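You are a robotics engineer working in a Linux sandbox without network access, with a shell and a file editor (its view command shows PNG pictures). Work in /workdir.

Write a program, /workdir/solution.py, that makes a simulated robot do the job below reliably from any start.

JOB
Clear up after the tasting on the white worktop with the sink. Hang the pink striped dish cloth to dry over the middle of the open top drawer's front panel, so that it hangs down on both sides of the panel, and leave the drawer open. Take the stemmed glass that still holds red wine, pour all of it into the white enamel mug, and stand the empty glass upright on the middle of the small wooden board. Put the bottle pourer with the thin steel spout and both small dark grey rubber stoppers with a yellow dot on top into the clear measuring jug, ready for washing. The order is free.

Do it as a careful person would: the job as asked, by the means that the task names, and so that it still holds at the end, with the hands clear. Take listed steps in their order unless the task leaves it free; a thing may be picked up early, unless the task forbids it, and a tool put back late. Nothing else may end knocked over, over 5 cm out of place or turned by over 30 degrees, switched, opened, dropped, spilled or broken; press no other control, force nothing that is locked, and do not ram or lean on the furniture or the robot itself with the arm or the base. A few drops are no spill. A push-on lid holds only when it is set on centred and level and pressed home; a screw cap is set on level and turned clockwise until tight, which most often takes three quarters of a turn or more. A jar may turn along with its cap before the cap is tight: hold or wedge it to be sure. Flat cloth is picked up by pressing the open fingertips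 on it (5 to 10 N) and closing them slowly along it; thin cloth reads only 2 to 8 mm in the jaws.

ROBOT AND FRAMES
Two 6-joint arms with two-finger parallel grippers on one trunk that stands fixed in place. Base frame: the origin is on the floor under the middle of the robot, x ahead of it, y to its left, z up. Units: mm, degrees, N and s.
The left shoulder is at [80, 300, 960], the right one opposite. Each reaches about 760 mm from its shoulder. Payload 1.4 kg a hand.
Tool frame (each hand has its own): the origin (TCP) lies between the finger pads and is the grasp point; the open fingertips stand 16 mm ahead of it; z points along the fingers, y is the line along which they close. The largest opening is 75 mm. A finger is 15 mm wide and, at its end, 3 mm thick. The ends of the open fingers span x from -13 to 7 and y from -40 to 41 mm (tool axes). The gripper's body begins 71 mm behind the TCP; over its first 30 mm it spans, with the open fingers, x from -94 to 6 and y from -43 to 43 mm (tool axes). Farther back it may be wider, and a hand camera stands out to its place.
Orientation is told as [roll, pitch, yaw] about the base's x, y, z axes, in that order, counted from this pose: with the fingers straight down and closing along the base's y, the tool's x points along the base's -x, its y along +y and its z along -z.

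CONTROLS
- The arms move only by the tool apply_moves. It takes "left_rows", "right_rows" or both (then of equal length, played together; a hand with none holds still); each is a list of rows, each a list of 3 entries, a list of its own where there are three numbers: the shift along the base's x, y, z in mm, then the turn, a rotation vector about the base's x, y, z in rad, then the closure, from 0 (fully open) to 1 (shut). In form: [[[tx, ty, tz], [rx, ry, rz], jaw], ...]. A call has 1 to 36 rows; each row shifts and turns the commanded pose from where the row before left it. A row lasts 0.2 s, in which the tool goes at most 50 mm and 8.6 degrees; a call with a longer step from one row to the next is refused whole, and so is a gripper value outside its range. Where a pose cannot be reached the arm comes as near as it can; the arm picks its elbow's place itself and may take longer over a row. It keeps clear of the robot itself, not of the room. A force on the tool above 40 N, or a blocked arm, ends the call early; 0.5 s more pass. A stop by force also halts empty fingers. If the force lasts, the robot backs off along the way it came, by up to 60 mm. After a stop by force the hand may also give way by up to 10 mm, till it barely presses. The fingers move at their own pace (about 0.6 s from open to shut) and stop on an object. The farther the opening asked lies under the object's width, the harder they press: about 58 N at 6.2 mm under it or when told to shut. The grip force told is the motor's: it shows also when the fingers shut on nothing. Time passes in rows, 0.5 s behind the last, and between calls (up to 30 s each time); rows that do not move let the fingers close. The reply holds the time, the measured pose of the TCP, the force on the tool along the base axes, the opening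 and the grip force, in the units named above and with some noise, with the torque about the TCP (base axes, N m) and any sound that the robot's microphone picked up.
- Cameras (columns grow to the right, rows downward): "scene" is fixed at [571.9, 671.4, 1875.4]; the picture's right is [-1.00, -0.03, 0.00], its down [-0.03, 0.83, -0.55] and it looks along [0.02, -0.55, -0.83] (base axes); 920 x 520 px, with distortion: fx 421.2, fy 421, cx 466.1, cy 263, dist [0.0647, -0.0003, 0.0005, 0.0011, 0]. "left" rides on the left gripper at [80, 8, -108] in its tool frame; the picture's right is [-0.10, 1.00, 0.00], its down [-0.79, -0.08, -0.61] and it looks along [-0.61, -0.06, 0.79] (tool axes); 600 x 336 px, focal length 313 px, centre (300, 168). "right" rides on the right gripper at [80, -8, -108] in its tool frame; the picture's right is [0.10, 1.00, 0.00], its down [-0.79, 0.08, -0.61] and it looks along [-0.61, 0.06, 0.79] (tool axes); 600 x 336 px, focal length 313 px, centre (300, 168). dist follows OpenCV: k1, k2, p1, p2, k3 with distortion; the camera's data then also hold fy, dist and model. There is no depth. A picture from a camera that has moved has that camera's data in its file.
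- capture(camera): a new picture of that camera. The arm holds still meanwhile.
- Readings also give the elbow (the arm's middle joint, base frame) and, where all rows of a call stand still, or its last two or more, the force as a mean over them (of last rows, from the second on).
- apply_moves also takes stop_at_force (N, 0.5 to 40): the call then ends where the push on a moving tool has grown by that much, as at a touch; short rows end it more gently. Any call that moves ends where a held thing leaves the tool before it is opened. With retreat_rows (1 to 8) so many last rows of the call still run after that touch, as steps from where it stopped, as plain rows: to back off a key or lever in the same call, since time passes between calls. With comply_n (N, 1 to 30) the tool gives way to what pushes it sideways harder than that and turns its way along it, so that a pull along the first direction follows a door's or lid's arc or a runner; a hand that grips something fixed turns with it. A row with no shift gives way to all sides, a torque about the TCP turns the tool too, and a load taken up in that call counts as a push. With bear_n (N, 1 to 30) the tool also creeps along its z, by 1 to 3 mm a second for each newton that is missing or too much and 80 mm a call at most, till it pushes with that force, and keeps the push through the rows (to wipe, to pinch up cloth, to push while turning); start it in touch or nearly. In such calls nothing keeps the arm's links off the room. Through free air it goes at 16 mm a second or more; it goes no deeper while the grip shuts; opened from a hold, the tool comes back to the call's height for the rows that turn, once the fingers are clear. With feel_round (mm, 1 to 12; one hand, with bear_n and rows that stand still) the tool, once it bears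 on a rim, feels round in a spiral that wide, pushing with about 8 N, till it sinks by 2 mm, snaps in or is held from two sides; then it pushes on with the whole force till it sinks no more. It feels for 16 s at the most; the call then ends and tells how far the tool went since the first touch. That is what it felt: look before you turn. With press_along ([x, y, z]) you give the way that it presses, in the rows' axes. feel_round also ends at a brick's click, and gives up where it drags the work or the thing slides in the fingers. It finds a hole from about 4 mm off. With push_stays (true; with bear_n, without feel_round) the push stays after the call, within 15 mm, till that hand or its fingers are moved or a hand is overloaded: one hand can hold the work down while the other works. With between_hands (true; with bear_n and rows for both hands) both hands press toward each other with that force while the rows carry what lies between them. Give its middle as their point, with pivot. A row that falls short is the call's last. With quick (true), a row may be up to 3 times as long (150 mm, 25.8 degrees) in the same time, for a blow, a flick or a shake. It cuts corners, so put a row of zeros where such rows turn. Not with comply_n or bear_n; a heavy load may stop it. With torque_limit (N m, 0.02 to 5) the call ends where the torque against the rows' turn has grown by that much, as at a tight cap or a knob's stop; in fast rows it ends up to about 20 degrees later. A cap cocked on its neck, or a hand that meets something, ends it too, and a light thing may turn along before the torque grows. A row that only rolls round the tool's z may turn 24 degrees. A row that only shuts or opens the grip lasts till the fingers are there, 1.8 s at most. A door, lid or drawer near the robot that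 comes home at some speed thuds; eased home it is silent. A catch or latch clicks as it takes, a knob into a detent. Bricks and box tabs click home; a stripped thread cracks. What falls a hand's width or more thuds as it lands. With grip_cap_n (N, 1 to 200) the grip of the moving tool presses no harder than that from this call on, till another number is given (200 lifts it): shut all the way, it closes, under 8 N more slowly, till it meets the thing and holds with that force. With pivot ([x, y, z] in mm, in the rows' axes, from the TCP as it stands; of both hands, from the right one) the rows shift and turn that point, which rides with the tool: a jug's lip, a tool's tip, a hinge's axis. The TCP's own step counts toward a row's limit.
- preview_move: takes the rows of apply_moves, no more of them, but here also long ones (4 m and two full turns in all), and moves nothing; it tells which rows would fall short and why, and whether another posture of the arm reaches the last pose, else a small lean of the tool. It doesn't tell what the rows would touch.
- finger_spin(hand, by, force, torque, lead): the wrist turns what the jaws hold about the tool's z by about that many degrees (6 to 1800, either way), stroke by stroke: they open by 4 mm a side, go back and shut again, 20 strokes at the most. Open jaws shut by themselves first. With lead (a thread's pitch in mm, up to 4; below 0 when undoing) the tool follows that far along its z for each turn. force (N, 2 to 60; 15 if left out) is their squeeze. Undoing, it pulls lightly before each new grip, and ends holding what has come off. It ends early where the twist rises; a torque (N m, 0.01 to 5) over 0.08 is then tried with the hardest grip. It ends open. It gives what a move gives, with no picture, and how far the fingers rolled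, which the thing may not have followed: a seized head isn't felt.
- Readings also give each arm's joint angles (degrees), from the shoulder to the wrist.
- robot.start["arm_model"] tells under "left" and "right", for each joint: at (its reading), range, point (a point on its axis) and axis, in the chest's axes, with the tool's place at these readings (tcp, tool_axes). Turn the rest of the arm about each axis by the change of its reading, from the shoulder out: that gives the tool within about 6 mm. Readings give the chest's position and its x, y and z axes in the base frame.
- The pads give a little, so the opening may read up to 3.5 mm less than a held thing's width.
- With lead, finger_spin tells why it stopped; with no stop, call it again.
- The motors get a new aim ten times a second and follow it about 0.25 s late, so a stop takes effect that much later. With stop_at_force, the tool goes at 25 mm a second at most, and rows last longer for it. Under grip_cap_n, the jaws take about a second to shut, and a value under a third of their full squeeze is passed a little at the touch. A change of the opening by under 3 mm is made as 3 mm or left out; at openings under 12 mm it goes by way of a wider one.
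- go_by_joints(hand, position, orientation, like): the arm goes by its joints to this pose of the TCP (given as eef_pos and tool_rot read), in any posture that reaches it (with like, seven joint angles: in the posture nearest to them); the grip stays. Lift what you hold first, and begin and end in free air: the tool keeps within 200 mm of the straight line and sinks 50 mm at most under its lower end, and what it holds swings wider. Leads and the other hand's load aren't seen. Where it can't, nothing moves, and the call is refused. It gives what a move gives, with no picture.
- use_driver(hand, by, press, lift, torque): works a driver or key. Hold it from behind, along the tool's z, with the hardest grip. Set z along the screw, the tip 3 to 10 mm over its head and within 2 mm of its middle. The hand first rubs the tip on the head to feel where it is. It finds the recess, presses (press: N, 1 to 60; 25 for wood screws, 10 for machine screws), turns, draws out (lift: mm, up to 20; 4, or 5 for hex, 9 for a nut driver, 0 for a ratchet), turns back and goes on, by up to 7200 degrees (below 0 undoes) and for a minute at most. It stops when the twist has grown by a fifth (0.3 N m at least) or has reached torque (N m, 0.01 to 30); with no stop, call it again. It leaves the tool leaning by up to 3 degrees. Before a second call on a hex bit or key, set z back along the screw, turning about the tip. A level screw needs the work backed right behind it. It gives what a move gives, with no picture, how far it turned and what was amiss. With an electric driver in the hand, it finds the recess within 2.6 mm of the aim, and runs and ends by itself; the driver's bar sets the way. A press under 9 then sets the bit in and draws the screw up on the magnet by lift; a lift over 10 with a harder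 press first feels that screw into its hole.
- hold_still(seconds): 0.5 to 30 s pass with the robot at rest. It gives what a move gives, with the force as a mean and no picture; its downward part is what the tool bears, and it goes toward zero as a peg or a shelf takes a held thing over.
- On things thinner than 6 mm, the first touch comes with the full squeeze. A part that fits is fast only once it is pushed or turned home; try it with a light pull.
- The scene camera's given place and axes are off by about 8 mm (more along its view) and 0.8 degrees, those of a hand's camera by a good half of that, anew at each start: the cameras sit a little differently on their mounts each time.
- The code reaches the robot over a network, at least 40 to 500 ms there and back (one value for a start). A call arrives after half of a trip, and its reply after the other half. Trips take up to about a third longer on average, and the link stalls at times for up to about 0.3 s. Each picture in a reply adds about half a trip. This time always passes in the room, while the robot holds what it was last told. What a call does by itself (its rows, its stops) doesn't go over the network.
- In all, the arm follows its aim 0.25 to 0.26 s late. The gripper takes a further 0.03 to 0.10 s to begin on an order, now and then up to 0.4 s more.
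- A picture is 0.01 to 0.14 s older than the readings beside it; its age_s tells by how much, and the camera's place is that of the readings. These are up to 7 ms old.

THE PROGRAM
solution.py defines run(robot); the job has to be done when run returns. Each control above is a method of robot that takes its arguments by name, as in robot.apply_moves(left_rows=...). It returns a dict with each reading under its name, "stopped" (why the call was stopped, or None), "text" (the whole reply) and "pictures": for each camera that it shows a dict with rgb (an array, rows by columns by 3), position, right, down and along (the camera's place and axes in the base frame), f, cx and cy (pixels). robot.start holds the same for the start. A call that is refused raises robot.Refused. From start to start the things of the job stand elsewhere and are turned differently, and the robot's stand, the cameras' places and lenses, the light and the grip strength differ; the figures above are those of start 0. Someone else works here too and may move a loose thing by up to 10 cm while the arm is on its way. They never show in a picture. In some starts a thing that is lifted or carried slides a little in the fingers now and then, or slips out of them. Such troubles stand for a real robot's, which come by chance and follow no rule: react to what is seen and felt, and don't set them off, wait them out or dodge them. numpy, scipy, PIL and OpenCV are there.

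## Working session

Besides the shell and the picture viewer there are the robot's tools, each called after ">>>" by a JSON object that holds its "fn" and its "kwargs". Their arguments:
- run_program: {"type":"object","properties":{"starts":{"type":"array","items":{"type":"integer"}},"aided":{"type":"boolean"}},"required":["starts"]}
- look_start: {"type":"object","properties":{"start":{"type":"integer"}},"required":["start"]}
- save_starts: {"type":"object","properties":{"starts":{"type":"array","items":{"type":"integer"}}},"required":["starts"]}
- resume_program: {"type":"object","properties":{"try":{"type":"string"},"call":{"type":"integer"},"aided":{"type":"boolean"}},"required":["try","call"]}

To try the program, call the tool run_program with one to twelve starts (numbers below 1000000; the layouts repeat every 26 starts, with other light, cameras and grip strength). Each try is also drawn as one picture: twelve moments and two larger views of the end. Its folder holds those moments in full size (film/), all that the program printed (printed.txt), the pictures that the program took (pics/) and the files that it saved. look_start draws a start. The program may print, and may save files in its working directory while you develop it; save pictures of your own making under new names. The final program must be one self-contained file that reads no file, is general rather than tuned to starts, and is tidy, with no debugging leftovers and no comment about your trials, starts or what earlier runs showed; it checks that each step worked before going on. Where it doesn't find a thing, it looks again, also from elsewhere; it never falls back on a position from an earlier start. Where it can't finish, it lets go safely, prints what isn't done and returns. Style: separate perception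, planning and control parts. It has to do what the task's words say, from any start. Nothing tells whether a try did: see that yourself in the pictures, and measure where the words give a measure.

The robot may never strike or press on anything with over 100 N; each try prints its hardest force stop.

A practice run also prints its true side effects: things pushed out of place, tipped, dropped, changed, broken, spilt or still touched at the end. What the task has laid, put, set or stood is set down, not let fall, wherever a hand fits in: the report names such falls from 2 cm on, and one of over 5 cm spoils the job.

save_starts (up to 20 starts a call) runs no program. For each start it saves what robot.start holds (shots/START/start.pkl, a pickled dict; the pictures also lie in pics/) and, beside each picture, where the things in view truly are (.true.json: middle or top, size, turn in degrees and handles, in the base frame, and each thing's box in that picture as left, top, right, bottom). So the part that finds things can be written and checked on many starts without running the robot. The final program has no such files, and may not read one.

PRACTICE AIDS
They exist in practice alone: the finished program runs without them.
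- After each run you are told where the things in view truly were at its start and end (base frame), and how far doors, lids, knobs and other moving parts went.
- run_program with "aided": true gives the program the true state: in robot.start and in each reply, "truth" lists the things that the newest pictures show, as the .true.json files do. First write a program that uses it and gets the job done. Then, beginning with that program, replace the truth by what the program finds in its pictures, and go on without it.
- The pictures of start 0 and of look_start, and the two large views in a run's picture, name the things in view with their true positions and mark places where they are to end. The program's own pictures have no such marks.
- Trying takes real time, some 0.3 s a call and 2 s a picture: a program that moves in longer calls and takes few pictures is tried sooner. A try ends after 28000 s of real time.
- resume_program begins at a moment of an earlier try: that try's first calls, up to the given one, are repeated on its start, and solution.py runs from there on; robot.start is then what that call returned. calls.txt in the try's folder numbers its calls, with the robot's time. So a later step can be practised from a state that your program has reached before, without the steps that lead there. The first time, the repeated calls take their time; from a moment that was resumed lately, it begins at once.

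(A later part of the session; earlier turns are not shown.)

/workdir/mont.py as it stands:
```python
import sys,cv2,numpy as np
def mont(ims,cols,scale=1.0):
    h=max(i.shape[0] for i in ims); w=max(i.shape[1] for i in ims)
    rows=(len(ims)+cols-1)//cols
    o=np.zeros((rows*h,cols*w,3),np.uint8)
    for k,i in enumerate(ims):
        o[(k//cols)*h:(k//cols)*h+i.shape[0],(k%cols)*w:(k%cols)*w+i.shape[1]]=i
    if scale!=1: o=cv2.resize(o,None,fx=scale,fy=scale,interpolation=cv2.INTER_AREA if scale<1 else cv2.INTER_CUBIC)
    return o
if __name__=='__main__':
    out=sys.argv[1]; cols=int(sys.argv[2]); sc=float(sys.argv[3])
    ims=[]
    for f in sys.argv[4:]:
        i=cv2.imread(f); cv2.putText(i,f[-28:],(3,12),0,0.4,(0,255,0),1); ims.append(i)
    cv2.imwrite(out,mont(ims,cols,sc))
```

```bash
cd /workdir && cat src/f_job.py
```

```text
# ======================================================================================
# The job
# ======================================================================================

def look_poses(*places):
    return [Pose(place[:3], tool_rotation(*place[3:])) for place in places]


LEFT_LOOKS = look_poses((400, 300, 1090, 0, 28), (440, 440, 1070, 8, 36), (470, 350, 1030, 22, 34),
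                        (490, 280, 990, 0, 40), (480, 200, 1060, -8, 40), (450, 80, 1050, -14, 38),
                        (470, 230, 1010, -10, 66))
LEFT_SECOND_LOOKS = look_poses((450, 130, 1080, 15, 40), (450, 370, 1090, -18, 40), (440, 520, 1060, -5, 40),
                               (430, 420, 1080, 28, 38))
RIGHT_LOOKS = look_poses((360, -260, 1000, 0, 12), (350, -200, 1090, 8, 26), (490, -220, 1040, 8, 34),
                         (420, -80, 1080, 30, 34), (500, -150, 1060, 42, 42))
RIGHT_SECOND_LOOKS = look_poses((440, -330, 1070, 0, 34), (370, -150, 1010, -8, 14),
                                (450, -120, 1070, -5, 36))
SHORT_LOOKS = LEFT_LOOKS[1:5]
WATCHING_LOOKS = look_poses((490, -160, 1060, 42, 42), (420, -90, 1080, 30, 34), (540, -240, 1050, 50, 44))
RESTING_POSES = {"left": LEFT_LOOKS[0], "right": Pose((380, -300, 1080), tool_rotation(0, 26))}
SMALL_PARTS = (STOPPER, STOPPER, POURER)
LANDMARKS = (GLASS, MUG, BOARD) + SMALL_PARTS
ALL_THINGS = Counter(shape.name for shape in LANDMARKS + (JUG,))
RELEASE_OPENING = 41.0
WINE_WEIGHT = 0.7
ATTEMPTS = 6

Grip = namedtuple("Grip", "opening narrowest widest force weight")
GRIPS = {"glass": Grip(FULL_OPENING, 54.0, 68.0, 30.0, 1.3),
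         "stopper": Grip(52.0, 15.0, 38.0, 25.0, 0.2),
         "pourer": Grip(52.0, 4.0, 38.0, 25.0, 0.2)}


class Job:
    """Runs the steps, keeps track of where the things are, and checks what each step did."""

    def __init__(self, robot):
        self.robot = robot
        self.left, self.right = Hand(robot, "left"), Hand(robot, "right")
        self.room = None
        self.taken_from, self.survey_error, self.in_jug = None, np.zeros(3), Counter()
        self.was_tilted, self.poured = False, False

    # ---- looking round ----

    def look_from(self, hand, poses):
        views = []
        for pose in poses:
            if views or self.room is None:
                hand.move(pose, speed=40.0, swing=8.0)
            else:
                hand.travel(pose, self.room)
            views.append(hand.look())
        return views

    def get_bearings(self):
        """Calibrate both arms on the room and the things, and find the furniture."""
        for hand in (self.left, self.right):
            hand.move(Pose(hand.arm.home_pose.position + [-12.0, 0.0, 115.0], tool_rotation(0, 12)))
        left_views = self.look_from(self.left, LEFT_LOOKS)
        self.left.move(LEFT_LOOKS[0])
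        right_views = self.look_from(self.right, RIGHT_LOOKS)
        fingertips = calibrate_arm(self.left.arm, left_views)
        rough = find_things(left_views, find_worktop_edge(left_views), LANDMARKS)
        fit_arm(self.left.arm, left_views, fingertips, 0.4, sight_things(left_views, rough), 10.0)
        front_x = find_worktop_edge(left_views)
        landmarks = find_things(left_views, front_x, LANDMARKS)
        fingertips = calibrate_arm(self.right.arm, right_views)
        fit_arm(self.right.arm, right_views, fingertips, 0.4, sight_things(right_views, landmarks), 1.5)
        self.room = Room(front_x, None, landmarks + find_things(left_views, front_x, (JUG,)))
        panel = find_panel(right_views, front_x)
        if not panel.is_seen:
            panel = find_panel(right_views + self.look_from(self.right, RIGHT_SECOND_LOOKS), front_x)
        self.room.panel = panel.foot if panel.is_seen else None

    def survey(self, poses):
        """Find the things on the worktop anew, looking from further places if one is missing."""
        room, views = self.room, []
        shapes = [JUG, MUG, BOARD] + [GLASS] * (not self.poured) + list(SMALL_PARTS)
        kept = [thing for thing in room.things if thing.shape is EMPTY_GLASS]
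        for looks in (poses, LEFT_SECOND_LOOKS):
            views += self.look_from(self.left, looks)
            room.things = kept + find_things(views, room.front_x, shapes)
            for name in filter(FALLEN.get, self.take_stock().elements()):
                self.update(None, find_fallen(name, views, room.front_x, room.things))
            if not self.take_stock():
                break
        return views

    def take_stock(self):
        """The things that are missing; a part that is seen outside no longer counts as in the jug."""
        known = filter(None, self.room.things + [self.left.held])
        unseen = ALL_THINGS - Counter(thing.shape.name for thing in known)
        self.in_jug &= unseen
        return unseen - self.in_jug

    def thing(self, name):
        found = [thing for thing in self.room.things if thing.shape.name == name]
        if not found:
            raise StepFailed(f"the {name} was not found")
        return found[0]

    def update(self, old, new):
        self.room.things = [thing for thing in self.room.things + [new] if thing not in (old, None)]

    def confirm(self, thing):
        """The shift from where a thing was found to where the left hand sees it from close by."""
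        shift = close_shift(self.left.look(), thing)
        if shift is None:
            raise StepFailed(f"the {thing.shape.name} is no longer where it was found")
        return shift

    def stayed(self, thing):
        """Whether the right hand's camera shows a thing in its place; if not, it is found anew."""
        views = [self.right.look(self.left)]
        if is_in_place(thing, views[0]):
            return True
        for pose in WATCHING_LOOKS[::-1]:
            self.right.move(pose)
            views.append(self.right.look(self.left))
        found = find_things(views, self.room.front_x, [thing.shape])
        if not found:
            raise StepFailed(f"the {thing.shape.name} is no longer in sight")
        if ground_distance(found[0].foot, thing.foot) < 10.0:
            return True
        self.update(thing, found[0])
        return False

    # ---- the cloth ----

    def cloth_hangs(self):
        views = self.look_from(self.right, RIGHT_LOOKS[:1])
        drop, aside = hanging_cloth(views[0], self.room.panel)
        return 60.0 < drop < 215.0 and abs(aside) < 50.0 and Cloth(views, self.room.front_x).share < 0.02

    def hang_cloth(self):
        hand, room = self.right, self.room
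        if room.panel is None:
            raise StepFailed("the drawer was not found")
        views = self.look_from(hand, RIGHT_LOOKS[3:0:-1])
        cloth = Cloth(views, room.front_x)
        if cloth.share < 0.6:
            cloth = Cloth(views + self.look_from(hand, RIGHT_SECOND_LOOKS), room.front_x)
        if cloth.share < 0.05:
            raise StepFailed("the cloth was not found on the worktop")
        pinch, way = plan_hang(hand.arm, cloth, room.front_x, room.panel)
        hand.opening = 45.0
        hand.travel(pinch.shifted([-15.0, 0.0, 45.0]), room)
        if not cloth.is_still_there(hand.look()):
            raise StepFailed("the cloth is no longer where it was found")
        hand.move(pinch.shifted(18.0 * UP), speed=10.0, tolerance=3.5)
        hand.move(pinch.shifted(-3.0 * UP), speed=5.0)
        hand.press(6.5)
        width = hand.set_opening(0.0, rows=12)
        hand.press(0.0)
        hand.move(pinch.shifted([-8.0, 0.0, 22.0]), speed=8.0, load=0.4)
        if min(width, hand.width) < 0.8:
            raise StepFailed("the fingers shut on nothing")
        hand.move(*way, speed=10.0)
        hand.let_go(60.0, rows=3)
        hand.move(hand.goal.shifted([-18.0, 0.0, 35.0]), RIGHT_LOOKS[0], speed=15.0)
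        hand.opening = FULL_OPENING
        if not self.cloth_hangs():
            raise StepFailed("the cloth does not hang over the middle of the panel")

    # ---- gripping ----

    def take(self, thing, before, at, lifted):
        """Pick a thing up with the left hand, by the poses before, at and after the grip.

        How far off it is seen from close by is also how far off the things round it will be.
        """
        hand, grip = self.left, GRIPS[thing.shape.name]
        hand.opening = grip.opening
        hand.travel(before, self.room, tolerance=3.5)
        shift = self.confirm(thing)
        if thing.shape.height > 100.0:
            hand.move(before.toward(at, 0.45).shifted(shift), speed=10.0, tolerance=3.0)
            shift = self.confirm(thing)
        hand.move(at.shifted(shift), speed=8.0, tolerance=3.5)
        if not grip.narrowest < hand.set_opening(0.0, grip_cap_n=grip.force) < grip.widest:
            hand.set_opening(grip.opening)
            hand.move(before.shifted(shift), speed=8.0)
            raise StepFailed(f"the fingers did not close on the {thing.shape.name}")
        hand.hold(thing.shifted(shift).seen_from(hand.pose))
        self.taken_from, self.survey_error = thing.foot, shift
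        self.update(thing, None)
        hand.move(lifted.shifted(shift), speed=8.0, load=grip.weight + WINE_WEIGHT * (thing.shape is GLASS))

    def plan_put_down(self, place):
        hand, shift = self.left, self.survey_error
        room, opening = self.room.shifted(shift), GRIPS[hand.held.shape.name].opening
        return plan_set_down(hand.arm, room, hand.held, hand.width, opening, place + shift)

    def put_down(self, down, back):
        """Lower what the left hand holds until it stands, let go and draw back."""
        hand = self.left
        hand.move(down.shifted(-2.0 * UP), speed=4.0)
        hand.press(0.6)
        if hand.miss[2] > 8.0:
            hand.move(hand.goal.shifted((hand.miss[2] - 4.0) * UP), speed=4.0)
        thing = hand.held.carried_by(down).shifted(-self.survey_error)
        self.update(None, thing)
        hand.let_go(GRIPS[thing.shape.name].opening, rows=4)
        hand.move(back.shifted(max(0.0, hand.pose.position[2] - back.position[2]) * UP), speed=10.0)
        return thing

    def put_back(self):
        """Stand what the left hand holds where it was taken from."""
        hand = self.left
        over, down, back = self.plan_put_down(self.taken_from)
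        if ground_distance(hand.goal.position, over.position) > 25.0:
            hand.travel(over, self.room, level=True, speed=12.0, swing=4.0)
        self.put_down(down, back)

    def deal_with_slip(self):
        """Put down a thing that has slid far in the fingers, so that it can be taken anew."""
        hand = self.left
        hand.wait(1.0)
        if hand.width < 3.0:
            lost = hand.held.carried_by(hand.pose)
            self.update(None, standing(lost.shape, lost.foot))
            hand.let_go(GRIPS[lost.shape.name].opening)
        else:
            hand.hold(slid_down(hand.held, hand.width))
            self.put_back()

    # ---- the glass ----

    def examine_glass(self):
        """See how the glass sits in the fingers, and whether it holds wine."""
        hand = self.left
        view = hand.look()
        seen = sight_in_hand(view, Thing(EMPTY_GLASS, hand.held.pose), hand.pose)
        wine = colour_in([view], "black", seen.carried_by(hand.pose), (70.0, 74.0, 78.0), 10.0)
        self.poured = self.was_tilted and wine < 0.08
        hand.held = Thing(EMPTY_GLASS if self.poured else GLASS, seen.pose)

    def pour(self):
        hand, empty_weight, shift = self.left, GRIPS["glass"].weight, self.survey_error
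        for _ in range(ATTEMPTS):
            mug, held = self.thing("mug"), hand.held
            poses = plan_pour(hand.arm, self.room.shifted(shift), held, hand.width, mug.shifted(shift))
            hand.travel(poses[0], self.room, level=True, speed=12.0, swing=4.0, tolerance=4.0)
            self.examine_glass()
            if self.stayed(mug) and np.linalg.norm(hand.held.top - held.top) < 6.0:
                break
        else:
            raise StepFailed("the glass does not come to rest over the mug")
        way_back = poses[:1]
        try:
            for pose in poses[1:3]:
                hand.move(pose, speed=8.0, swing=3.0, tolerance=5.0)
                way_back.insert(0, pose)
            for pose in poses[3:]:
                hand.move(pose, speed=8.0, swing=2.0, load=max(empty_weight, hand.load - 0.12), tolerance=7.0)
                hand.wait(0.8)
                way_back.insert(0, pose)
            hand.wait(3.0)
            self.was_tilted = True
        finally:
            hand.move(*(pose.shifted(12.0 * UP) for pose in way_back), speed=12.0, swing=4.0)

    def set_glass_on_board(self):
        hand = self.left
        for _ in range(ATTEMPTS):
            board, held = self.thing("board"), hand.held
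            over, down, back = self.plan_put_down(board.top)
            hand.travel(over, self.room, level=True, speed=15.0, swing=4.0, tolerance=3.0)
            self.examine_glass()
            if not self.poured:
                raise StepFailed("there is still wine in the glass")
            if self.stayed(board) and np.linalg.norm(hand.held.foot - held.foot) < 5.0:
                break
        else:
            raise StepFailed("the glass does not come to rest over the board")
        glass = self.put_down(down, back)
        seen = search_round(standing(EMPTY_GLASS, glass.foot, board.top[2]),
                            [hand.look(self.right), self.right.look(hand)], 45.0, 1.5)
        if not seen.is_seen:
            raise StepFailed("the glass is not seen standing on the board")
        self.update(glass, seen)
        if ground_distance(seen.foot, board.foot) > ground_distance(glass.foot, board.foot) + 15.0:
            raise StepFailed("the glass does not stand on the middle of the board")

    def empty_glass(self):
        hand = self.left
        self.right.travel(WATCHING_LOOKS[0], self.room)
        if hand.held is None:
            glass, board, _ = map(self.thing, ("glass", "board", "mug"))
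            self.take(glass, *plan_glass_grip(hand.arm, self.room, glass, board))
            self.examine_glass()
        if not self.poured:
            self.pour()
        self.set_glass_on_board()

    # ---- the small parts ----

    def take_a_part(self):
        """Pick up the first small part, from the right, that is free or is hemmed in only by its like."""
        parts = [thing for thing in self.room.things if thing.shape.name in FALLEN]
        parts.sort(key=lambda part: part.foot[1])
        trouble = StepFailed("a small part was not found")
        for room, part in product((self.room, self.room.without(*parts)), parts):
            try:
                poses = plan_pick(self.left.arm, room, part, GRIPS[part.shape.name].opening)
            except StepFailed as blocked:
                trouble = blocked
            else:
                return self.take(part, *poses)
        raise trouble

    def drop_in_jug(self):
        hand, jug = self.left, self.thing("jug")
        hand.travel(plan_look_at_jug(hand.arm, jug), self.room, speed=20.0)
        if not is_in_place(jug, hand.look()):
            raise StepFailed("the jug is no longer where it was found")
        over, inside = plan_release_in_jug(hand.arm, self.room, jug, hand.held, hand.width, RELEASE_OPENING)
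        hand.travel(over, self.room, speed=20.0, tolerance=4.0)
        hand.move(over.toward(inside, 0.6), speed=8.0, tolerance=4.0)
        hand.move(inside, speed=5.0)
        self.in_jug[hand.held.shape.name] += 1
        hand.let_go(RELEASE_OPENING, rows=2)
        hand.wait(0.5)
        hand.move(over, speed=8.0, tolerance=6.0)

    def collect_parts(self):
        hand = self.left
        for _ in range(2 * len(SMALL_PARTS)):
            if hand.held is None:
                hand.opening = FULL_OPENING
                views = self.survey(SHORT_LOOKS)
                jug = self.thing("jug")
                if self.in_jug and colour_in(views, "dim", jug, (10.0, 18.0, 26.0), 36.0) < 0.2:
                    self.in_jug.clear()
                    raise StepFailed("the jug is empty")
                if sum(self.in_jug.values()) == len(SMALL_PARTS):
                    return
                self.take_a_part()
            self.drop_in_jug()
        raise StepFailed("the parts do not stay in the jug")

    # ---- the whole ----

    def recover(self, hand, afresh):
        """After a step went wrong: see to what the hand holds, and find where the things are now."""
        if hand.has_slipped:
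            self.deal_with_slip()
        elif afresh and hand.held is not None:
            self.put_back()
        if hand.held is None:
            hand.let_go(max(hand.opening, RELEASE_OPENING))
        if hand is self.left and (hand.held is None or hand.held.shape.name != GLASS.name):
            self.survey(LEFT_LOOKS[:6])

    def attempt(self, step, hand=None):
        """Do a step, beginning it again where it goes wrong; returns whether it is done."""
        for count in range(ATTEMPTS):
            try:
                if count and hand:
                    self.recover(hand, afresh=count == ATTEMPTS // 2)
                step()
                return True
            except (StepFailed, self.robot.Refused) as trouble:
                print(f"Trouble: {trouble}.")
        return False

    def withdraw(self, hand):
        """Put back whatever the hand still holds, and take it clear of the worktop."""
        if hand.held is not None:
            self.put_back()
        hand.let_go(max(hand.opening, RELEASE_OPENING))
        hand.travel(RESTING_POSES[hand.side], self.room)

    def run(self):
        """Do the job; returns what is not done."""
        steps = {"hanging the cloth over the drawer's panel": (self.hang_cloth, self.right),
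                 "emptying the glass and standing it on the board": (self.empty_glass, self.left),
                 "putting the pourer and the stoppers into the jug": (self.collect_parts, self.left)}
        if not self.attempt(self.get_bearings):
            return list(steps)
        undone = []
        for what, (step, hand) in steps.items():
            if not self.attempt(step, hand):
                undone.append(what)
                self.attempt(partial(self.withdraw, hand), hand)
        for hand in (self.left, self.right):
            self.attempt(partial(self.withdraw, hand), hand)
        return undone


def run(robot):
    undone = Job(robot).run()
    print("Not done: " + "; ".join(undone) + "." if undone else "The job is done.")
```

```bash
cd /workdir && ls runs | tail -15 && cat e70.py && cat e69.py && cat e65.py && cat src/e_ctrl.py
```

```text
026_start336
026_start341
026_start367
027_start321
027_start322
027_start335
027_start341
028_start324
028_start325
028_start326
028_start327
028_start328
028_start329
028_start330
028_start331
from ds import *
import re
ims=[]
for run in sys.argv[1:]:
    txt=open(run+'/detail.txt').read(); L,A,V=live(run,'left')
    m=re.search(r'#(\d+) set_opening 7[45]',txt); v=[v for v in V if v.call>int(m[1])][0]
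    a=v.rgb[::-1,::-1,::-1][60:,200:400]
    mug=standing(MUG,np.array([769.,190-50*(int(run[-3:])%26 in (6,11,21))]))
    _,_,W=live(run,'right'); w=[w for w in W if w.call>int(m[1])][0]
    best=max([x for x in V if x.call>int(m[1])+2],key=lambda x:x.pose.position[2]*(share_in_sight(x,mug)>.9)); u=np.round(best.project(mug.top)).astype(int)
    b=cv2.getRectSubPix(best.rgb,(100,138),tuple(map(float,u)))[::-1,::-1,::-1]
    ims.append(np.hstack([a,cv2.resize(b,None,fx=2,fy=2)]))
cv2.imwrite('v/a.png',mont(ims,4))
from ds import *
import re
for run in sys.argv[1:]:
    L,A,V=live(run,'left'); txt=open(run+'/detail.txt').read()
    m=re.search(r'mug\[\s*([\d.]+)\s+([\d.]+)',txt); sh=re.findall(r'sight glass \[(.*?)\]',txt); sh=np.array(list(map(float,sh[1].split())))
    room=Room(577,None,[standing(MUG,np.array([float(m[1]),float(m[2])])).shifted(sh)]); g=[]; roll=0
    for i,(n,k,r) in enumerate(L):
        if n!='capture' and 54<r.get('left_width',0)<68:
            q=A.joints_of(read_pose(r,'left'),np.array(r['left_joint angles'])[A.JOINTS]); T=A.tool_at(q); g.append(room.gaps([T],hand_points(62))[0])
            roll=max(roll,np.degrees(np.arccos(-T.rotation[2,0])))
    print(run,'min gap %.1f'%min(g),'calls',len(g),'tilt %.0f'%roll)
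from ds import *
C=pickle.load(open('cals.pkl','rb'))
for k in sorted(C,key=lambda k:C[k][2][0][9]):
    run,st,cal=C[k]; A=ArmModel(st,'left'); A.error=cal[0]; dy=-50*(k in (6,11,21))
    mug=standing(MUG,np.array([770.+float(sys.argv[1]),190+dy])); room=Room(576,None,[mug,standing(POURER,np.array([687,310+dy])),standing(STOPPER,np.array([610,280+dy]))])
    held=Thing(GLASS,Pose([-4,0,-98.],np.eye(3))).seen_from(Pose(np.zeros(3),tool_rotation(0,83)))
    try: P=plan_pour(A,room,held,61.7,mug)
    except StepFailed as e: print(k,e); continue
    Q=joint_path(A,P); print(k,'%.0f'%cal[0][9],'pitch %.0f'%np.degrees(np.arccos(-P[-1].rotation[2,2])),len(P),np.array([q[2] for q in Q]).round(),np.array([p.position[2] for p in P]).round())


# ======================================================================================
# Control
# ======================================================================================

class Hand:
    """Moves one arm in the room's frame and takes pictures with its camera.

    The joints are soft, so each is led beyond its goal: by its friction in the way it turns,
    by what the load bends it, and by a trim that takes up the rest. An arm that rests far behind
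    its aim counts as blocked, so a long lead is eased off at the end of a move.
    """

    MAX_ROWS = 36
    MAX_LEAD, MAX_RESTING_LEAD, MAX_TRUE_LEAD = 48.0, 36.0, 60.0
    SAG_LOAD = 0.3
    FRICTION = np.array([0.2, 0.7, 0.4, 0.35, 0.25, 0.3])
    GIVE = np.array([0.7, 0.7, 0.7, 4.0, 5.0, 5.0])

    def __init__(self, robot, side):
        self.robot, self.side = robot, side
        self.arm = ArmModel(robot.start, side)
        self.opening, self.load = FULL_OPENING, 0.0
        self.held, self.held_width, self.has_slipped = None, 0.0, False
        self._take_in(robot.start)
        self._start_afresh()

    @property
    def pose(self):
        """Where the tool truly is."""
        return self.arm.tool_at(self.joints)

    @property
    def goal(self):
        """Where the tool was last sent."""
        return self.arm.tool_at(self.goal_joints)

    @property
    def miss(self):
        """The shift from the tool's goal to where it is."""
        return self.pose.position - self.goal.position

    def _start_afresh(self):
        """Go on from where the tool stands, as the robot does after a stop."""
        self.goal_joints, self.trim = self.joints.copy(), np.zeros(6)
        self.way = self._sagging_way()
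        self.aim, self.aim_is_sent = self._aim(), False

    def _send_aim(self):
        """Name the aim outright: rows only shift the robot's command, and a stop resets that."""
        angles = Rotation.from_matrix(self.aim.rotation @ FINGERS_DOWN).as_euler("xyz", degrees=True)
        with suppress(self.robot.Refused):
            self._take_in(self.robot.go_by_joints(
                hand=self.side, position=self.aim.position.tolist(), orientation=angles.tolist(),
                like=np.insert(self.joints, ArmModel.FIXED_JOINT, 0.0).tolist()))
            self.aim_is_sent = True

    def _take_in(self, reply):
        self.reading = read_pose(reply, self.side)
        near = np.array(reply[self.side + "_joint angles"])[ArmModel.JOINTS]
        self.joints = self.arm.joints_of(self.reading, near)
        self.width = reply[self.side + "_width"]
        self.force = np.array(reply.get(self.side + "_mean force", reply[self.side + "_force"]))

    def _bend(self):
        return self.GIVE * self.arm.torques(self.goal_joints, self.load + self.SAG_LOAD)

    def _sagging_way(self):
        return np.clip(self._bend() / self.FRICTION, -1.0, 1.0)

    def _aim(self, way=None):
        """The pose to ask for, as the robot reads it, so that the joints come to their goal."""
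        friction = self.FRICTION * (self.way if way is None else way)
        joints = self.goal_joints + friction - self._bend() + self.trim
        return self.arm.reading_at(np.clip(joints, *self.arm.limits.T))

    def _leads_far(self, aim):
        read, true = self.arm.reading_at(self.goal_joints).position, self.goal.position
        return (np.linalg.norm(aim.position - read) > self.MAX_RESTING_LEAD
                or np.linalg.norm(aim.position - true) > self.MAX_TRUE_LEAD)

    def _play(self, aims, **options):
        """Send the arm through poses as it reads them; returns why it stopped early, if it did."""
        if not self.aim_is_sent:
            self._send_aim()
        if self.load >= 0.0 and self._leads_far(aims[-1]):
            aims = aims + aims[-1:] + [self._aim(0.5 * self._sagging_way())] * 3
        rows = []
        for aim in aims:
            shift, swing = self.aim.step_to(aim)
            parts = int(np.ceil(max(np.linalg.norm(shift) / 48.0, np.linalg.norm(swing) / 8.4, 1e-9)))
            row = [(shift / parts).tolist(), np.radians(swing / parts).tolist(),
                   1.0 - self.opening / FULL_OPENING]
            rows += [row] * parts
            self.aim = aim
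        for first in range(0, len(rows), self.MAX_ROWS):
            reply = self.robot.apply_moves(**{self.side + "_rows": rows[first:first + self.MAX_ROWS]},
                                           **options)
            self._take_in(reply)
            stopped = reply["stopped"] or next((key for key in reply if "out of reach" in key), None)
            if self.held is not None:
                self.has_slipped |= self.width < self.held_width - 4.0 or "left the tool" in str(stopped)
            if stopped:
                self._start_afresh()
                return stopped
        return None

    def follow(self, waypoints, speed=30.0, swing=6.0, load=None, **options):
        """Go through the waypoints, easing in and out; speed and swing are per row."""
        path = joint_path(self.arm, eased_path([self.goal] + list(waypoints), speed, swing),
                          self.goal_joints)
        if path is None:
            raise StepFailed(f"the {self.side} arm cannot reach {np.round(waypoints[-1].position)}")
        aims = []
        for joints in path:
            motion = joints - self.goal_joints
            self.trim *= np.exp(-np.abs(motion[:-1]).max() / 60.0)
            if load is not None:
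                self.load += np.clip(load - self.load, -0.6, 0.6)
            self.way, self.goal_joints = np.clip(self.way + motion / 0.2, -1.0, 1.0), joints
            aims.append(self._aim())
        return self._play(aims + aims[-1:], **options)

    def settle(self, tolerance, tries=6):
        """Lead the joints, gently, by what they still lag until the tool is at its goal."""
        for _ in range(tries):
            shift, swing = self.pose.step_to(self.goal)
            if np.linalg.norm(shift) < tolerance and np.linalg.norm(swing) < tolerance / 2:
                break
            lag, way_before, trim_before = self.goal_joints - self.joints, self.way, self.trim
            way = np.clip(way_before + 2.0 * lag / self.FRICTION, -1.0, 1.0)
            beyond_friction = lag - self.FRICTION * (way - way_before) / 2.0
            for share in (1.0, 0.5, 0.25):
                self.way = way_before + share * (way - way_before)
                self.trim = np.clip(trim_before + share * 0.8 * beyond_friction, -4.0, 4.0)
                aim = self._aim()
                if np.linalg.norm(aim.position - self.reading.position) < self.MAX_LEAD:
                    break
            else:
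                self.way, self.trim = way_before, trim_before
                break
            stopped = self._play([self.aim.toward(aim, share) for share in (0.25, 0.55, 0.8, 1.0, 1.0)])
            if stopped or self.has_slipped:
                return stopped
        return "it does not come to its place" if np.linalg.norm(self.miss) > 18.0 else None

    def move(self, *waypoints, tolerance=None, **options):
        """Follow waypoints through free air, and settle at the last if a tolerance is given."""
        stopped = self.follow(waypoints, **options)
        if tolerance and not stopped and not self.has_slipped:
            stopped = self.settle(tolerance)
        if self.has_slipped:
            raise StepFailed(f"the {self.held.shape.name} slipped in the fingers")
        if stopped:
            raise StepFailed(f"the {self.side} hand was stopped: {stopped}")

    def travel(self, goal, room, level=False, **options):
        """Go to a pose by a way that keeps the hand and what it holds clear of the room."""
        points = hand_points(max(self.width, self.opening), self.held)
        self.move(*plan_transit(self.arm, room, self.goal, goal, points, level), **options)

    def press(self, force):
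        """Bear down with about this force (N) where the tool stands."""
        loads = np.linspace(self.load, -force, 2 + int(abs(self.load + force) / 0.8))
        aims = []
        for self.load in loads[1:]:
            aims.append(self._aim())
        self._play(aims + aims[-1:] * 2)

    def set_opening(self, opening, rows=1, **options):
        """Open or shut the fingers in so many steps; returns the width they come to."""
        still = [[0.0, 0.0, 0.0], [0.0, 0.0, 0.0]]
        steps = np.linspace(self.opening, opening, rows + 1)[1:]
        commands = [still + [float(1.0 - step / FULL_OPENING)] for step in list(steps) + [opening] * 2]
        self.opening = opening
        self._take_in(self.robot.apply_moves(**{self.side + "_rows": commands}, **options))
        return self.width

    def hold(self, thing):
        """Take note of a thing, given in the tool's frame, that the fingers hold as they are now."""
        self.held, self.held_width, self.has_slipped = thing, self.width, False

    def let_go(self, opening, rows=1):
        self.hold(None)
        self.load = 0.0
        if opening != self.opening:
            self.set_opening(opening, rows)

    def wait(self, seconds):
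        self._take_in(self.robot.hold_still(seconds=seconds))

    def look(self, other=None):
        """A picture of this hand's camera, with this gripper and the other hand's masked out."""
        picture = self.robot.capture(camera=self.side)["pictures"][self.side]
        self.joints = self.arm.joints_of_picture(picture, self.joints)
        view = View(picture, self.joints.copy(), self.arm.camera_at(self.joints))
        for hand in filter(None, (self, other)):
            for part in gripper_parts(hand.width):
                view.hide(hand.pose.to_world(part), 3)
        return view
```

```bash
cd /workdir && ls runs/028_*324*/ && sed -n 60,125p runs/028_*324*/calls.txt | cut -c1-150
```

```text
calls.txt
detail.txt
film
film.png
log.pkl
pics
printed.txt
solution.py
60 132.1 s apply_moves
61 132.3 s capture
62 132.6 s capture
63 135.5 s apply_moves
64 138.0 s apply_moves
65 140.5 s apply_moves
66 141.9 s hold_still
67 144.4 s apply_moves
68 145.9 s hold_still
69 148.3 s apply_moves
70 149.8 s hold_still
71 152.3 s apply_moves
72 153.7 s hold_still
73 155.8 s apply_moves
74 157.3 s hold_still
75 159.1 s apply_moves
76 160.8 s apply_moves
77 162.3 s hold_still
78 164.2 s apply_moves
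79 165.7 s hold_still
80 169.3 s hold_still
81 175.3 s apply_moves
82 178.8 s apply_moves
83 180.4 s apply_moves
84 180.6 s capture
85 180.9 s capture
86 183.9 s apply_moves
87 185.6 s apply_moves
88 187.4 s apply_moves
89 190.3 s apply_moves
90 190.4 s capture
91 190.7 s capture
92 195.4 s apply_moves
93 195.5 s capture
94 197.5 s apply_moves
95 197.6 s capture
96 199.6 s apply_moves
97 199.7 s capture
98 201.7 s apply_moves
99 201.8 s capture
100 209.0 s apply_moves
101 209.2 s capture
102 211.9 s apply_moves
103 214.3 s apply_moves
104 216.4 s apply_moves
105 222.2 s apply_moves
106 222.4 s capture
107 228.9 s apply_moves
108 230.6 s apply_moves
109 232.9 s apply_moves
110 234.5 s apply_moves
111 237.0 s apply_moves
112 238.7 s apply_moves
113 239.8 s hold_still
114 242.7 s apply_moves
115 246.0 s apply_moves
116 246.1 s capture
117 248.1 s apply_moves
118 248.2 s capture
119 250.2 s apply_moves
120 250.3 s capture
121 252.3 s apply_moves
122 252.4 s capture
123 260.1 s apply_moves
124 260.2 s capture
125 262.9 s apply_moves
```

```bash
cd /workdir && cp solution.py /tmp/solution_dev_keep.py && cat > solution.py <<'E'
import numpy as np, cv2
def run(robot):
    s=robot.start
    print(s['left_joint angles'], s['left_eef_pos'], s['left_tool_rot'], s['left_width'])
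    print(s['arm_model']['left'] if 'arm_model' in s else s.keys())
    robot.capture(camera='left'); robot.capture(camera='right')
    robot.hold_still(seconds=8); robot.capture(camera='left')
    robot.hold_still(seconds=20); robot.capture(camera='left'); robot.capture(camera='right')
E
```

```text
(no output)
```

>>> {"fn": "resume_program", "kwargs": {"try": "028_start324", "call": 80}}

```text
start 324: the program ran to its end; ended at 200 s after 7 calls; force stops 0; side effects: used glass tipped; used glass is still touched; picture: runs/029_start324/film.png
truly, at the start (base frame, mm): dish cloth middle [721.0, -199.0, 911.0], its own corners [[563.0, -354.0, 907.0], [865.0, -357.0, 911.0], [873.0, -53.0, 911.0], [571.0, -51.0, 910.0]], 100% lying open; used tasting glass middle [650.0, 200.0, 986.0], turned 0.0 degrees; enamel mug middle [785.0, 190.0, 950.0], turned 0.0 degrees; wooden box lid middle [689.0, 46.0, 915.0], turned 85.0 degrees; vacuum stopper middle [610.0, 280.0, 927.0], turned 0.0 degrees; measuring jug middle [626.0, 475.0, 984.0], turned 90.0 degrees; vacuum stopper middle [610.0, 340.0, 927.0], turned 0.0 degrees; bottle pourer middle [687.0, 310.0, 948.0], turned 0.0 degrees; top drawer middle [674.0, -209.0, 787.0], slid to 150.0 (shut 0.0, open 475.0); opened wine bottle middle [355.0, -665.0, 1030.0], turned 180.0 degrees; opened wine bottle middle [245.0, -665.0, 1030.0], turned 180.0 degrees
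truly, at the end (base frame, mm): dish cloth middle [465.0, -205.0, 821.0], its own corners [[428.0, -341.0, 729.0], [535.0, -296.0, 768.0], [527.0, -155.0, 768.0], [420.0, -77.0, 771.0]], 29% lying open; used tasting glass middle [752.0, 121.0, 1106.0], turned -12.0 degrees; enamel mug middle [785.0, 190.0, 950.0], turned 0.0 degrees; wooden box lid middle [689.0, 46.0, 915.0], turned 85.0 degrees; vacuum stopper middle [610.0, 280.0, 927.0], turned 0.0 degrees; measuring jug middle [626.0, 475.0, 984.0], turned 90.0 degrees; vacuum stopper middle [610.0, 340.0, 927.0], turned 0.0 degrees; bottle pourer middle [687.0, 310.0, 948.0], turned 0.0 degrees; spray bottle trigger middle [1085.0, 157.0, 1135.0], turned to -0.0 degrees (shut 0.0, open 20.0); top drawer middle [674.0, -209.0, 787.0], slid to 150.0 (shut 0.0, open 475.0); spray bottle middle [1085.0, 120.0, 1045.0], turned -90.0 degrees; sponge middle [1085.0, -30.0, 926.0]
truly, parts that move: top drawer slides from 0 (shut) to 475 (open) mm: 150 at the start, 150 to 150 on the way, 150 at the end; kettle switch turns from 0 (shut) to 14 (open) degrees: 0 at the start, 0 to 0 on the way, 0 at the end; second drawer slides from 0 (shut) to 475 (open) mm: 0 at the start, 0 to 0 on the way, 0 at the end; spray bottle trigger turns from 0 (shut) to 20 (open) degrees: -0 at the start, -0 to -0 on the way, -0 at the end
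[8.0, 57.1, 0.0, 55.9, -22.6, 84.9, 113.6] [772.0, 144.1, 1078.3] [-89.5, 23.6, 77.1] 61.3
{'at': [-0.26, 26.38, 0.0, 92.6, 61.51, 90.25, -0.26], 'range': [[-148.0, 173.0], [-88.0, 118.0], [0.0, 0.0], [2.0, 175.0], [-88.0, 88.0], [2.0, 178.0], [-118.0, 118.0]], 'point': [[60.0, 300.0, -40.9], [80.0, 300.1, 0.0], [80.0, 300.1, 0.0], [197.3, 300.6, 236.5], [440.7, 301.7, 170.3], [479.6, 301.9, 96.0], [439.8, 301.9, 61.0]], 'axis': [[0.0, 0.0, -1.0], [-0.0046, 1.0, 0.0], [0.0, 0.0, 0.0], [-0.0046, 1.0, 0.0], [-0.0046, 1.0, 0.0], [1.0, 0.0046, -0.0085], [0.0086, -0.0043, 1.0]], 'slides': [False, False, False, False, False, False, False], 'tcp': [394.6, 302.5, -69.6], 'tool_axes': [[-1.0, -0.0001, 0.0086], [0.0, 1.0, 0.0043], [-0.0086, 0.0043, -1.0]]}
```

```bash
cd /workdir && ls runs/029_start324/pics && python3 - <<'E'
import cv2,glob,numpy as np
fs=sorted(glob.glob('runs/029_start324/pics/*.png'))
print(fs)
from mont import *
ims=[cv2.imread(f) for f in fs[-6:]]
ims=[cv2.resize(i,(600,336)) for i in ims]
cv2.imwrite('v/a.png',np.vstack([np.hstack(ims[:3]),np.hstack(ims[3:6])]) if len(ims)==6 else np.hstack(ims))
E
```

```text
100_left.json
100_left.png
101_right.json
101_right.png
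104_left.json
104_left.png
107_left.json
107_left.png
108_right.json
108_right.png
['runs/029_start324/pics/100_left.png', 'runs/029_start324/pics/101_right.png', 'runs/029_start324/pics/104_left.png', 'runs/029_start324/pics/107_left.png', 'runs/029_start324/pics/108_right.png']
```

View /workdir/v/a.png

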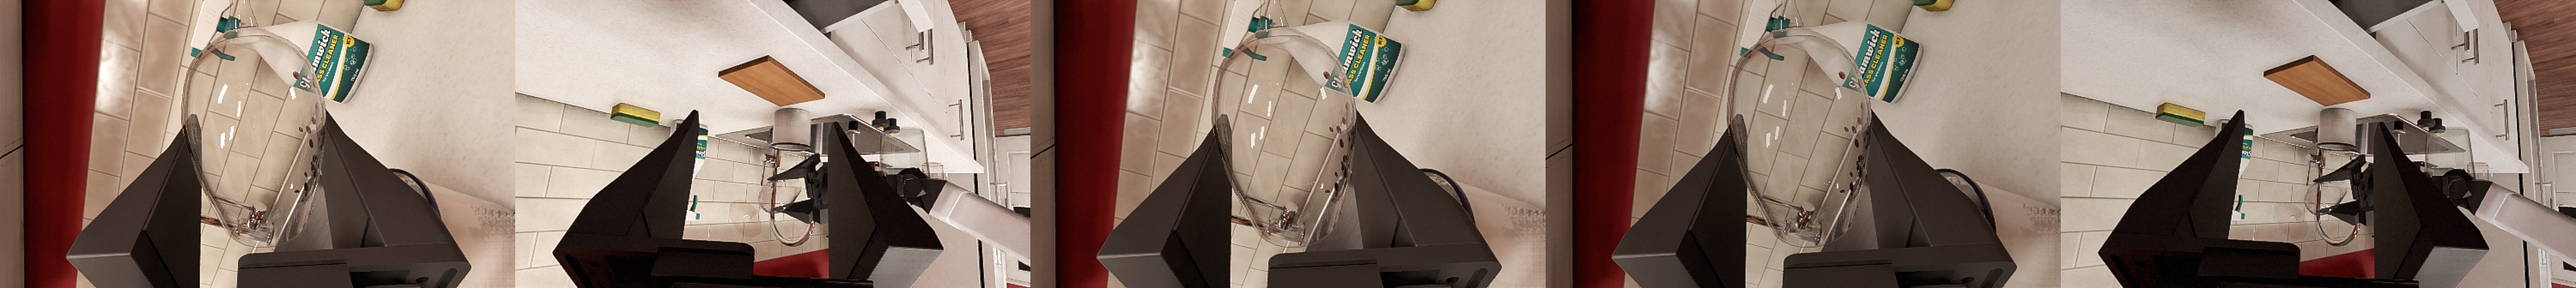

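```bash
cd /workdir && cat > solution.py <<'E'
import numpy as np, cv2
from scipy.spatial.transform import Rotation as R
def run(robot):
    s=robot.start
    for t in s.get('truth',[]):
        if 'glass' in str(t) or 'mug' in str(t): print(t)
    rot=R.from_euler('xyz',s['left_tool_rot'],degrees=True).as_matrix()@np.diag([-1,1,-1.])
    z=rot[:,2]; print(z)
    robot.capture(camera='left')
    for d in (2,2,2,2):
        for sg in (1,):
            r=robot.apply_moves(left_rows=[[[0,0,0],(sg*np.radians(d)*z).tolist(),1.0],[[0,0,0],[0,0,0],1.0]])
            r=robot.hold_still(seconds=3)
            print(r['left_joint angles'], r['left_eef_pos'], r['left_tool_rot'], r['stopped'])
            r=robot.capture(camera='left')
    for t in r.get('truth',[]):
        if 'glass' in str(t) or 'mug' in str(t): print(t)
E
```

```text
(no output)
```

>>> {"fn": "resume_program", "kwargs": {"try": "028_start324", "call": 80, "aided": true}}

```text
start 324: the program ran to its end; ended at 189 s after 13 calls; force stops 0; side effects: used glass tipped; used glass is still touched; picture: runs/030_start324/film.png
truly, at the start (base frame, mm): dish cloth middle [721.0, -199.0, 911.0], its own corners [[563.0, -354.0, 907.0], [865.0, -357.0, 911.0], [873.0, -53.0, 911.0], [571.0, -51.0, 910.0]], 100% lying open; used tasting glass middle [650.0, 200.0, 986.0], turned 0.0 degrees; enamel mug middle [785.0, 190.0, 950.0], turned 0.0 degrees; wooden box lid middle [689.0, 46.0, 915.0], turned 85.0 degrees; vacuum stopper middle [610.0, 280.0, 927.0], turned 0.0 degrees; measuring jug middle [626.0, 475.0, 984.0], turned 90.0 degrees; vacuum stopper middle [610.0, 340.0, 927.0], turned 0.0 degrees; bottle pourer middle [687.0, 310.0, 948.0], turned 0.0 degrees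; top drawer middle [674.0, -209.0, 787.0], slid to 150.0 (shut 0.0, open 475.0); opened wine bottle middle [355.0, -665.0, 1030.0], turned 180.0 degrees; opened wine bottle middle [245.0, -665.0, 1030.0], turned 180.0 degrees
truly, at the end (base frame, mm): dish cloth middle [465.0, -205.0, 821.0], its own corners [[428.0, -341.0, 729.0], [535.0, -296.0, 768.0], [527.0, -155.0, 768.0], [420.0, -77.0, 771.0]], 29% lying open; used tasting glass middle [751.0, 118.0, 1101.0], turned -11.0 degrees; enamel mug middle [785.0, 190.0, 950.0], turned 0.0 degrees; wooden box lid middle [689.0, 46.0, 915.0], turned 85.0 degrees; vacuum stopper middle [610.0, 280.0, 927.0], turned 0.0 degrees; measuring jug middle [626.0, 475.0, 984.0], turned 90.0 degrees; vacuum stopper middle [610.0, 340.0, 927.0], turned 0.0 degrees; bottle pourer middle [687.0, 310.0, 948.0], turned 0.0 degrees; spray bottle trigger middle [1085.0, 157.0, 1135.0], turned to -0.0 degrees (shut 0.0, open 20.0); top drawer middle [674.0, -209.0, 787.0], slid to 150.0 (shut 0.0, open 475.0); spray bottle middle [1085.0, 120.0, 1045.0], turned -90.0 degrees; sponge middle [1085.0, -30.0, 926.0]
truly, parts that move: top drawer slides from 0 (shut) to 475 (open) mm: 150 at the start, 150 to 150 on the way, 150 at the end; spray bottle trigger turns from 0 (shut) to 20 (open) degrees: -0 at the start, -0 to -0 on the way, -0 at the end
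{'name': 'used tasting glass', 'centre': [752.0, 119.0, 1103.0], 'size': [68.0, 66.0, 152.0], 'yaw': -12.0, 'tilt': 115, 'foot_top_z': [1035.0, 1170.0]}
{'name': 'enamel mug', 'centre': [785.0, 190.0, 950.0], 'size': [118.0, 86.0, 80.0], 'yaw': 0.0, 'tilt': 0, 'foot_top_z': [910.0, 990.0], 'handles': [[842.0, 190.0, 961.0]]}
[ 0.97394412 -0.2266471  -0.00799667]
[7.8, 57.1, 0.0, 55.8, -22.5, 84.3, 112.0] [771.6, 144.4, 1078.4] [-89.6, 22.1, 76.6] None
[7.8, 57.0, 0.0, 55.7, -22.5, 84.3, 110.1] [771.4, 144.3, 1078.5] [-89.7, 20.1, 76.6] None
[7.7, 57.1, 0.0, 55.1, -22.1, 84.2, 108.1] [772.0, 144.8, 1080.1] [-89.9, 18.1, 76.5] None
[7.6, 57.0, 0.0, 55.0, -21.9, 83.7, 106.3] [771.4, 144.3, 1079.3] [-89.9, 16.4, 76.1] None
{'name': 'used tasting glass', 'centre': [751.0, 118.0, 1101.0], 'size': [68.0, 66.0, 152.0], 'yaw': -11.0, 'tilt': 108, 'foot_top_z': [1041.0, 1160.0]}
{'name': 'enamel mug', 'centre': [785.0, 190.0, 950.0], 'size': [118.0, 86.0, 80.0], 'yaw': 0.0, 'tilt': 0, 'foot_top_z': [910.0, 990.0], 'handles': [[842.0, 190.0, 961.0]]}
```

```bash
cd /workdir && sed -i 's/for sg in (1,)/for sg in (-1,)/' solution.py && sed -i 's/for d in (2,2,2,2)/for d in (2,2,2,2,2)/' solution.py
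```

```text
(no output)
```

>>> {"fn": "resume_program", "kwargs": {"try": "028_start324", "call": 80, "aided": true}}

```text
start 324: the program ran to its end; ended at 194 s after 16 calls; force stops 0; side effects: used glass tipped; used glass is still touched; picture: runs/031_start324/film.png
truly, at the start (base frame, mm): dish cloth middle [721.0, -199.0, 911.0], its own corners [[563.0, -354.0, 907.0], [865.0, -357.0, 911.0], [873.0, -53.0, 911.0], [571.0, -51.0, 910.0]], 100% lying open; used tasting glass middle [650.0, 200.0, 986.0], turned 0.0 degrees; enamel mug middle [785.0, 190.0, 950.0], turned 0.0 degrees; wooden box lid middle [689.0, 46.0, 915.0], turned 85.0 degrees; vacuum stopper middle [610.0, 280.0, 927.0], turned 0.0 degrees; measuring jug middle [626.0, 475.0, 984.0], turned 90.0 degrees; vacuum stopper middle [610.0, 340.0, 927.0], turned 0.0 degrees; bottle pourer middle [687.0, 310.0, 948.0], turned 0.0 degrees; top drawer middle [674.0, -209.0, 787.0], slid to 150.0 (shut 0.0, open 475.0); opened wine bottle middle [355.0, -665.0, 1030.0], turned 180.0 degrees; opened wine bottle middle [245.0, -665.0, 1030.0], turned 180.0 degrees
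truly, at the end (base frame, mm): dish cloth middle [465.0, -205.0, 821.0], its own corners [[428.0, -341.0, 729.0], [535.0, -296.0, 768.0], [527.0, -155.0, 768.0], [420.0, -77.0, 771.0]], 29% lying open; used tasting glass middle [753.0, 123.0, 1109.0], turned -12.0 degrees; enamel mug middle [785.0, 190.0, 950.0], turned 0.0 degrees; wooden box lid middle [689.0, 46.0, 915.0], turned 85.0 degrees; vacuum stopper middle [610.0, 280.0, 927.0], turned 0.0 degrees; measuring jug middle [626.0, 475.0, 984.0], turned 90.0 degrees; vacuum stopper middle [610.0, 340.0, 927.0], turned 0.0 degrees; bottle pourer middle [687.0, 310.0, 948.0], turned 0.0 degrees; spray bottle trigger middle [1085.0, 157.0, 1135.0], turned to -0.0 degrees (shut 0.0, open 20.0); top drawer middle [674.0, -209.0, 787.0], slid to 150.0 (shut 0.0, open 475.0); spray bottle middle [1085.0, 120.0, 1045.0], turned -90.0 degrees; sponge middle [1085.0, -30.0, 926.0]
truly, parts that move: top drawer slides from 0 (shut) to 475 (open) mm: 150 at the start, 150 to 150 on the way, 150 at the end; spray bottle trigger turns from 0 (shut) to 20 (open) degrees: -0 at the start, -0 to -0 on the way, -0 at the end
{'name': 'used tasting glass', 'centre': [752.0, 119.0, 1103.0], 'size': [68.0, 66.0, 152.0], 'yaw': -12.0, 'tilt': 115, 'foot_top_z': [1035.0, 1170.0]}
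{'name': 'enamel mug', 'centre': [785.0, 190.0, 950.0], 'size': [118.0, 86.0, 80.0], 'yaw': 0.0, 'tilt': 0, 'foot_top_z': [910.0, 990.0], 'handles': [[842.0, 190.0, 961.0]]}
[ 0.97394412 -0.2266471  -0.00799667]
[8.0, 57.1, 0.0, 55.9, -22.7, 84.9, 115.5] [772.1, 144.7, 1080.4] [-89.6, 25.5, 77.0] None
[8.0, 57.1, 0.0, 55.9, -22.7, 84.9, 116.7] [771.9, 145.0, 1081.9] [-89.7, 26.7, 77.0] None
[8.0, 57.0, 0.0, 55.9, -22.7, 84.9, 116.7] [772.2, 145.1, 1082.3] [-89.8, 26.7, 77.0] None
[8.2, 56.9, 0.0, 56.1, -22.8, 85.4, 116.9] [772.0, 144.7, 1082.6] [-89.8, 26.9, 77.3] None
[8.2, 56.9, 0.0, 56.2, -22.8, 85.4, 116.9] [771.9, 144.7, 1082.8] [-89.8, 26.9, 77.3] None
{'name': 'used tasting glass', 'centre': [753.0, 123.0, 1109.0], 'size': [68.0, 66.0, 152.0], 'yaw': -12.0, 'tilt': 118, 'foot_top_z': [1039.0, 1179.0]}
{'name': 'enamel mug', 'centre': [785.0, 190.0, 950.0], 'size': [118.0, 86.0, 80.0], 'yaw': 0.0, 'tilt': 0, 'foot_top_z': [910.0, 990.0], 'handles': [[842.0, 190.0, 961.0]]}
```

```bash
cd /workdir && python3 - <<'E'
import cv2,glob,numpy as np
fs=sorted(glob.glob('runs/031_start324/pics/*left.png'))
print(fs)
ims=[cv2.resize(cv2.imread(f)[10:310,190:410],None,fx=2,fy=2,interpolation=cv2.INTER_CUBIC) for f in fs]
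cv2.imwrite('v/a.png',np.hstack([ims[0],ims[1],ims[2],ims[-1]]))
E
```

```text
['runs/031_start324/pics/101_left.png', 'runs/031_start324/pics/104_left.png', 'runs/031_start324/pics/108_left.png', 'runs/031_start324/pics/112_left.png', 'runs/031_start324/pics/115_left.png', 'runs/031_start324/pics/118_left.png']
```

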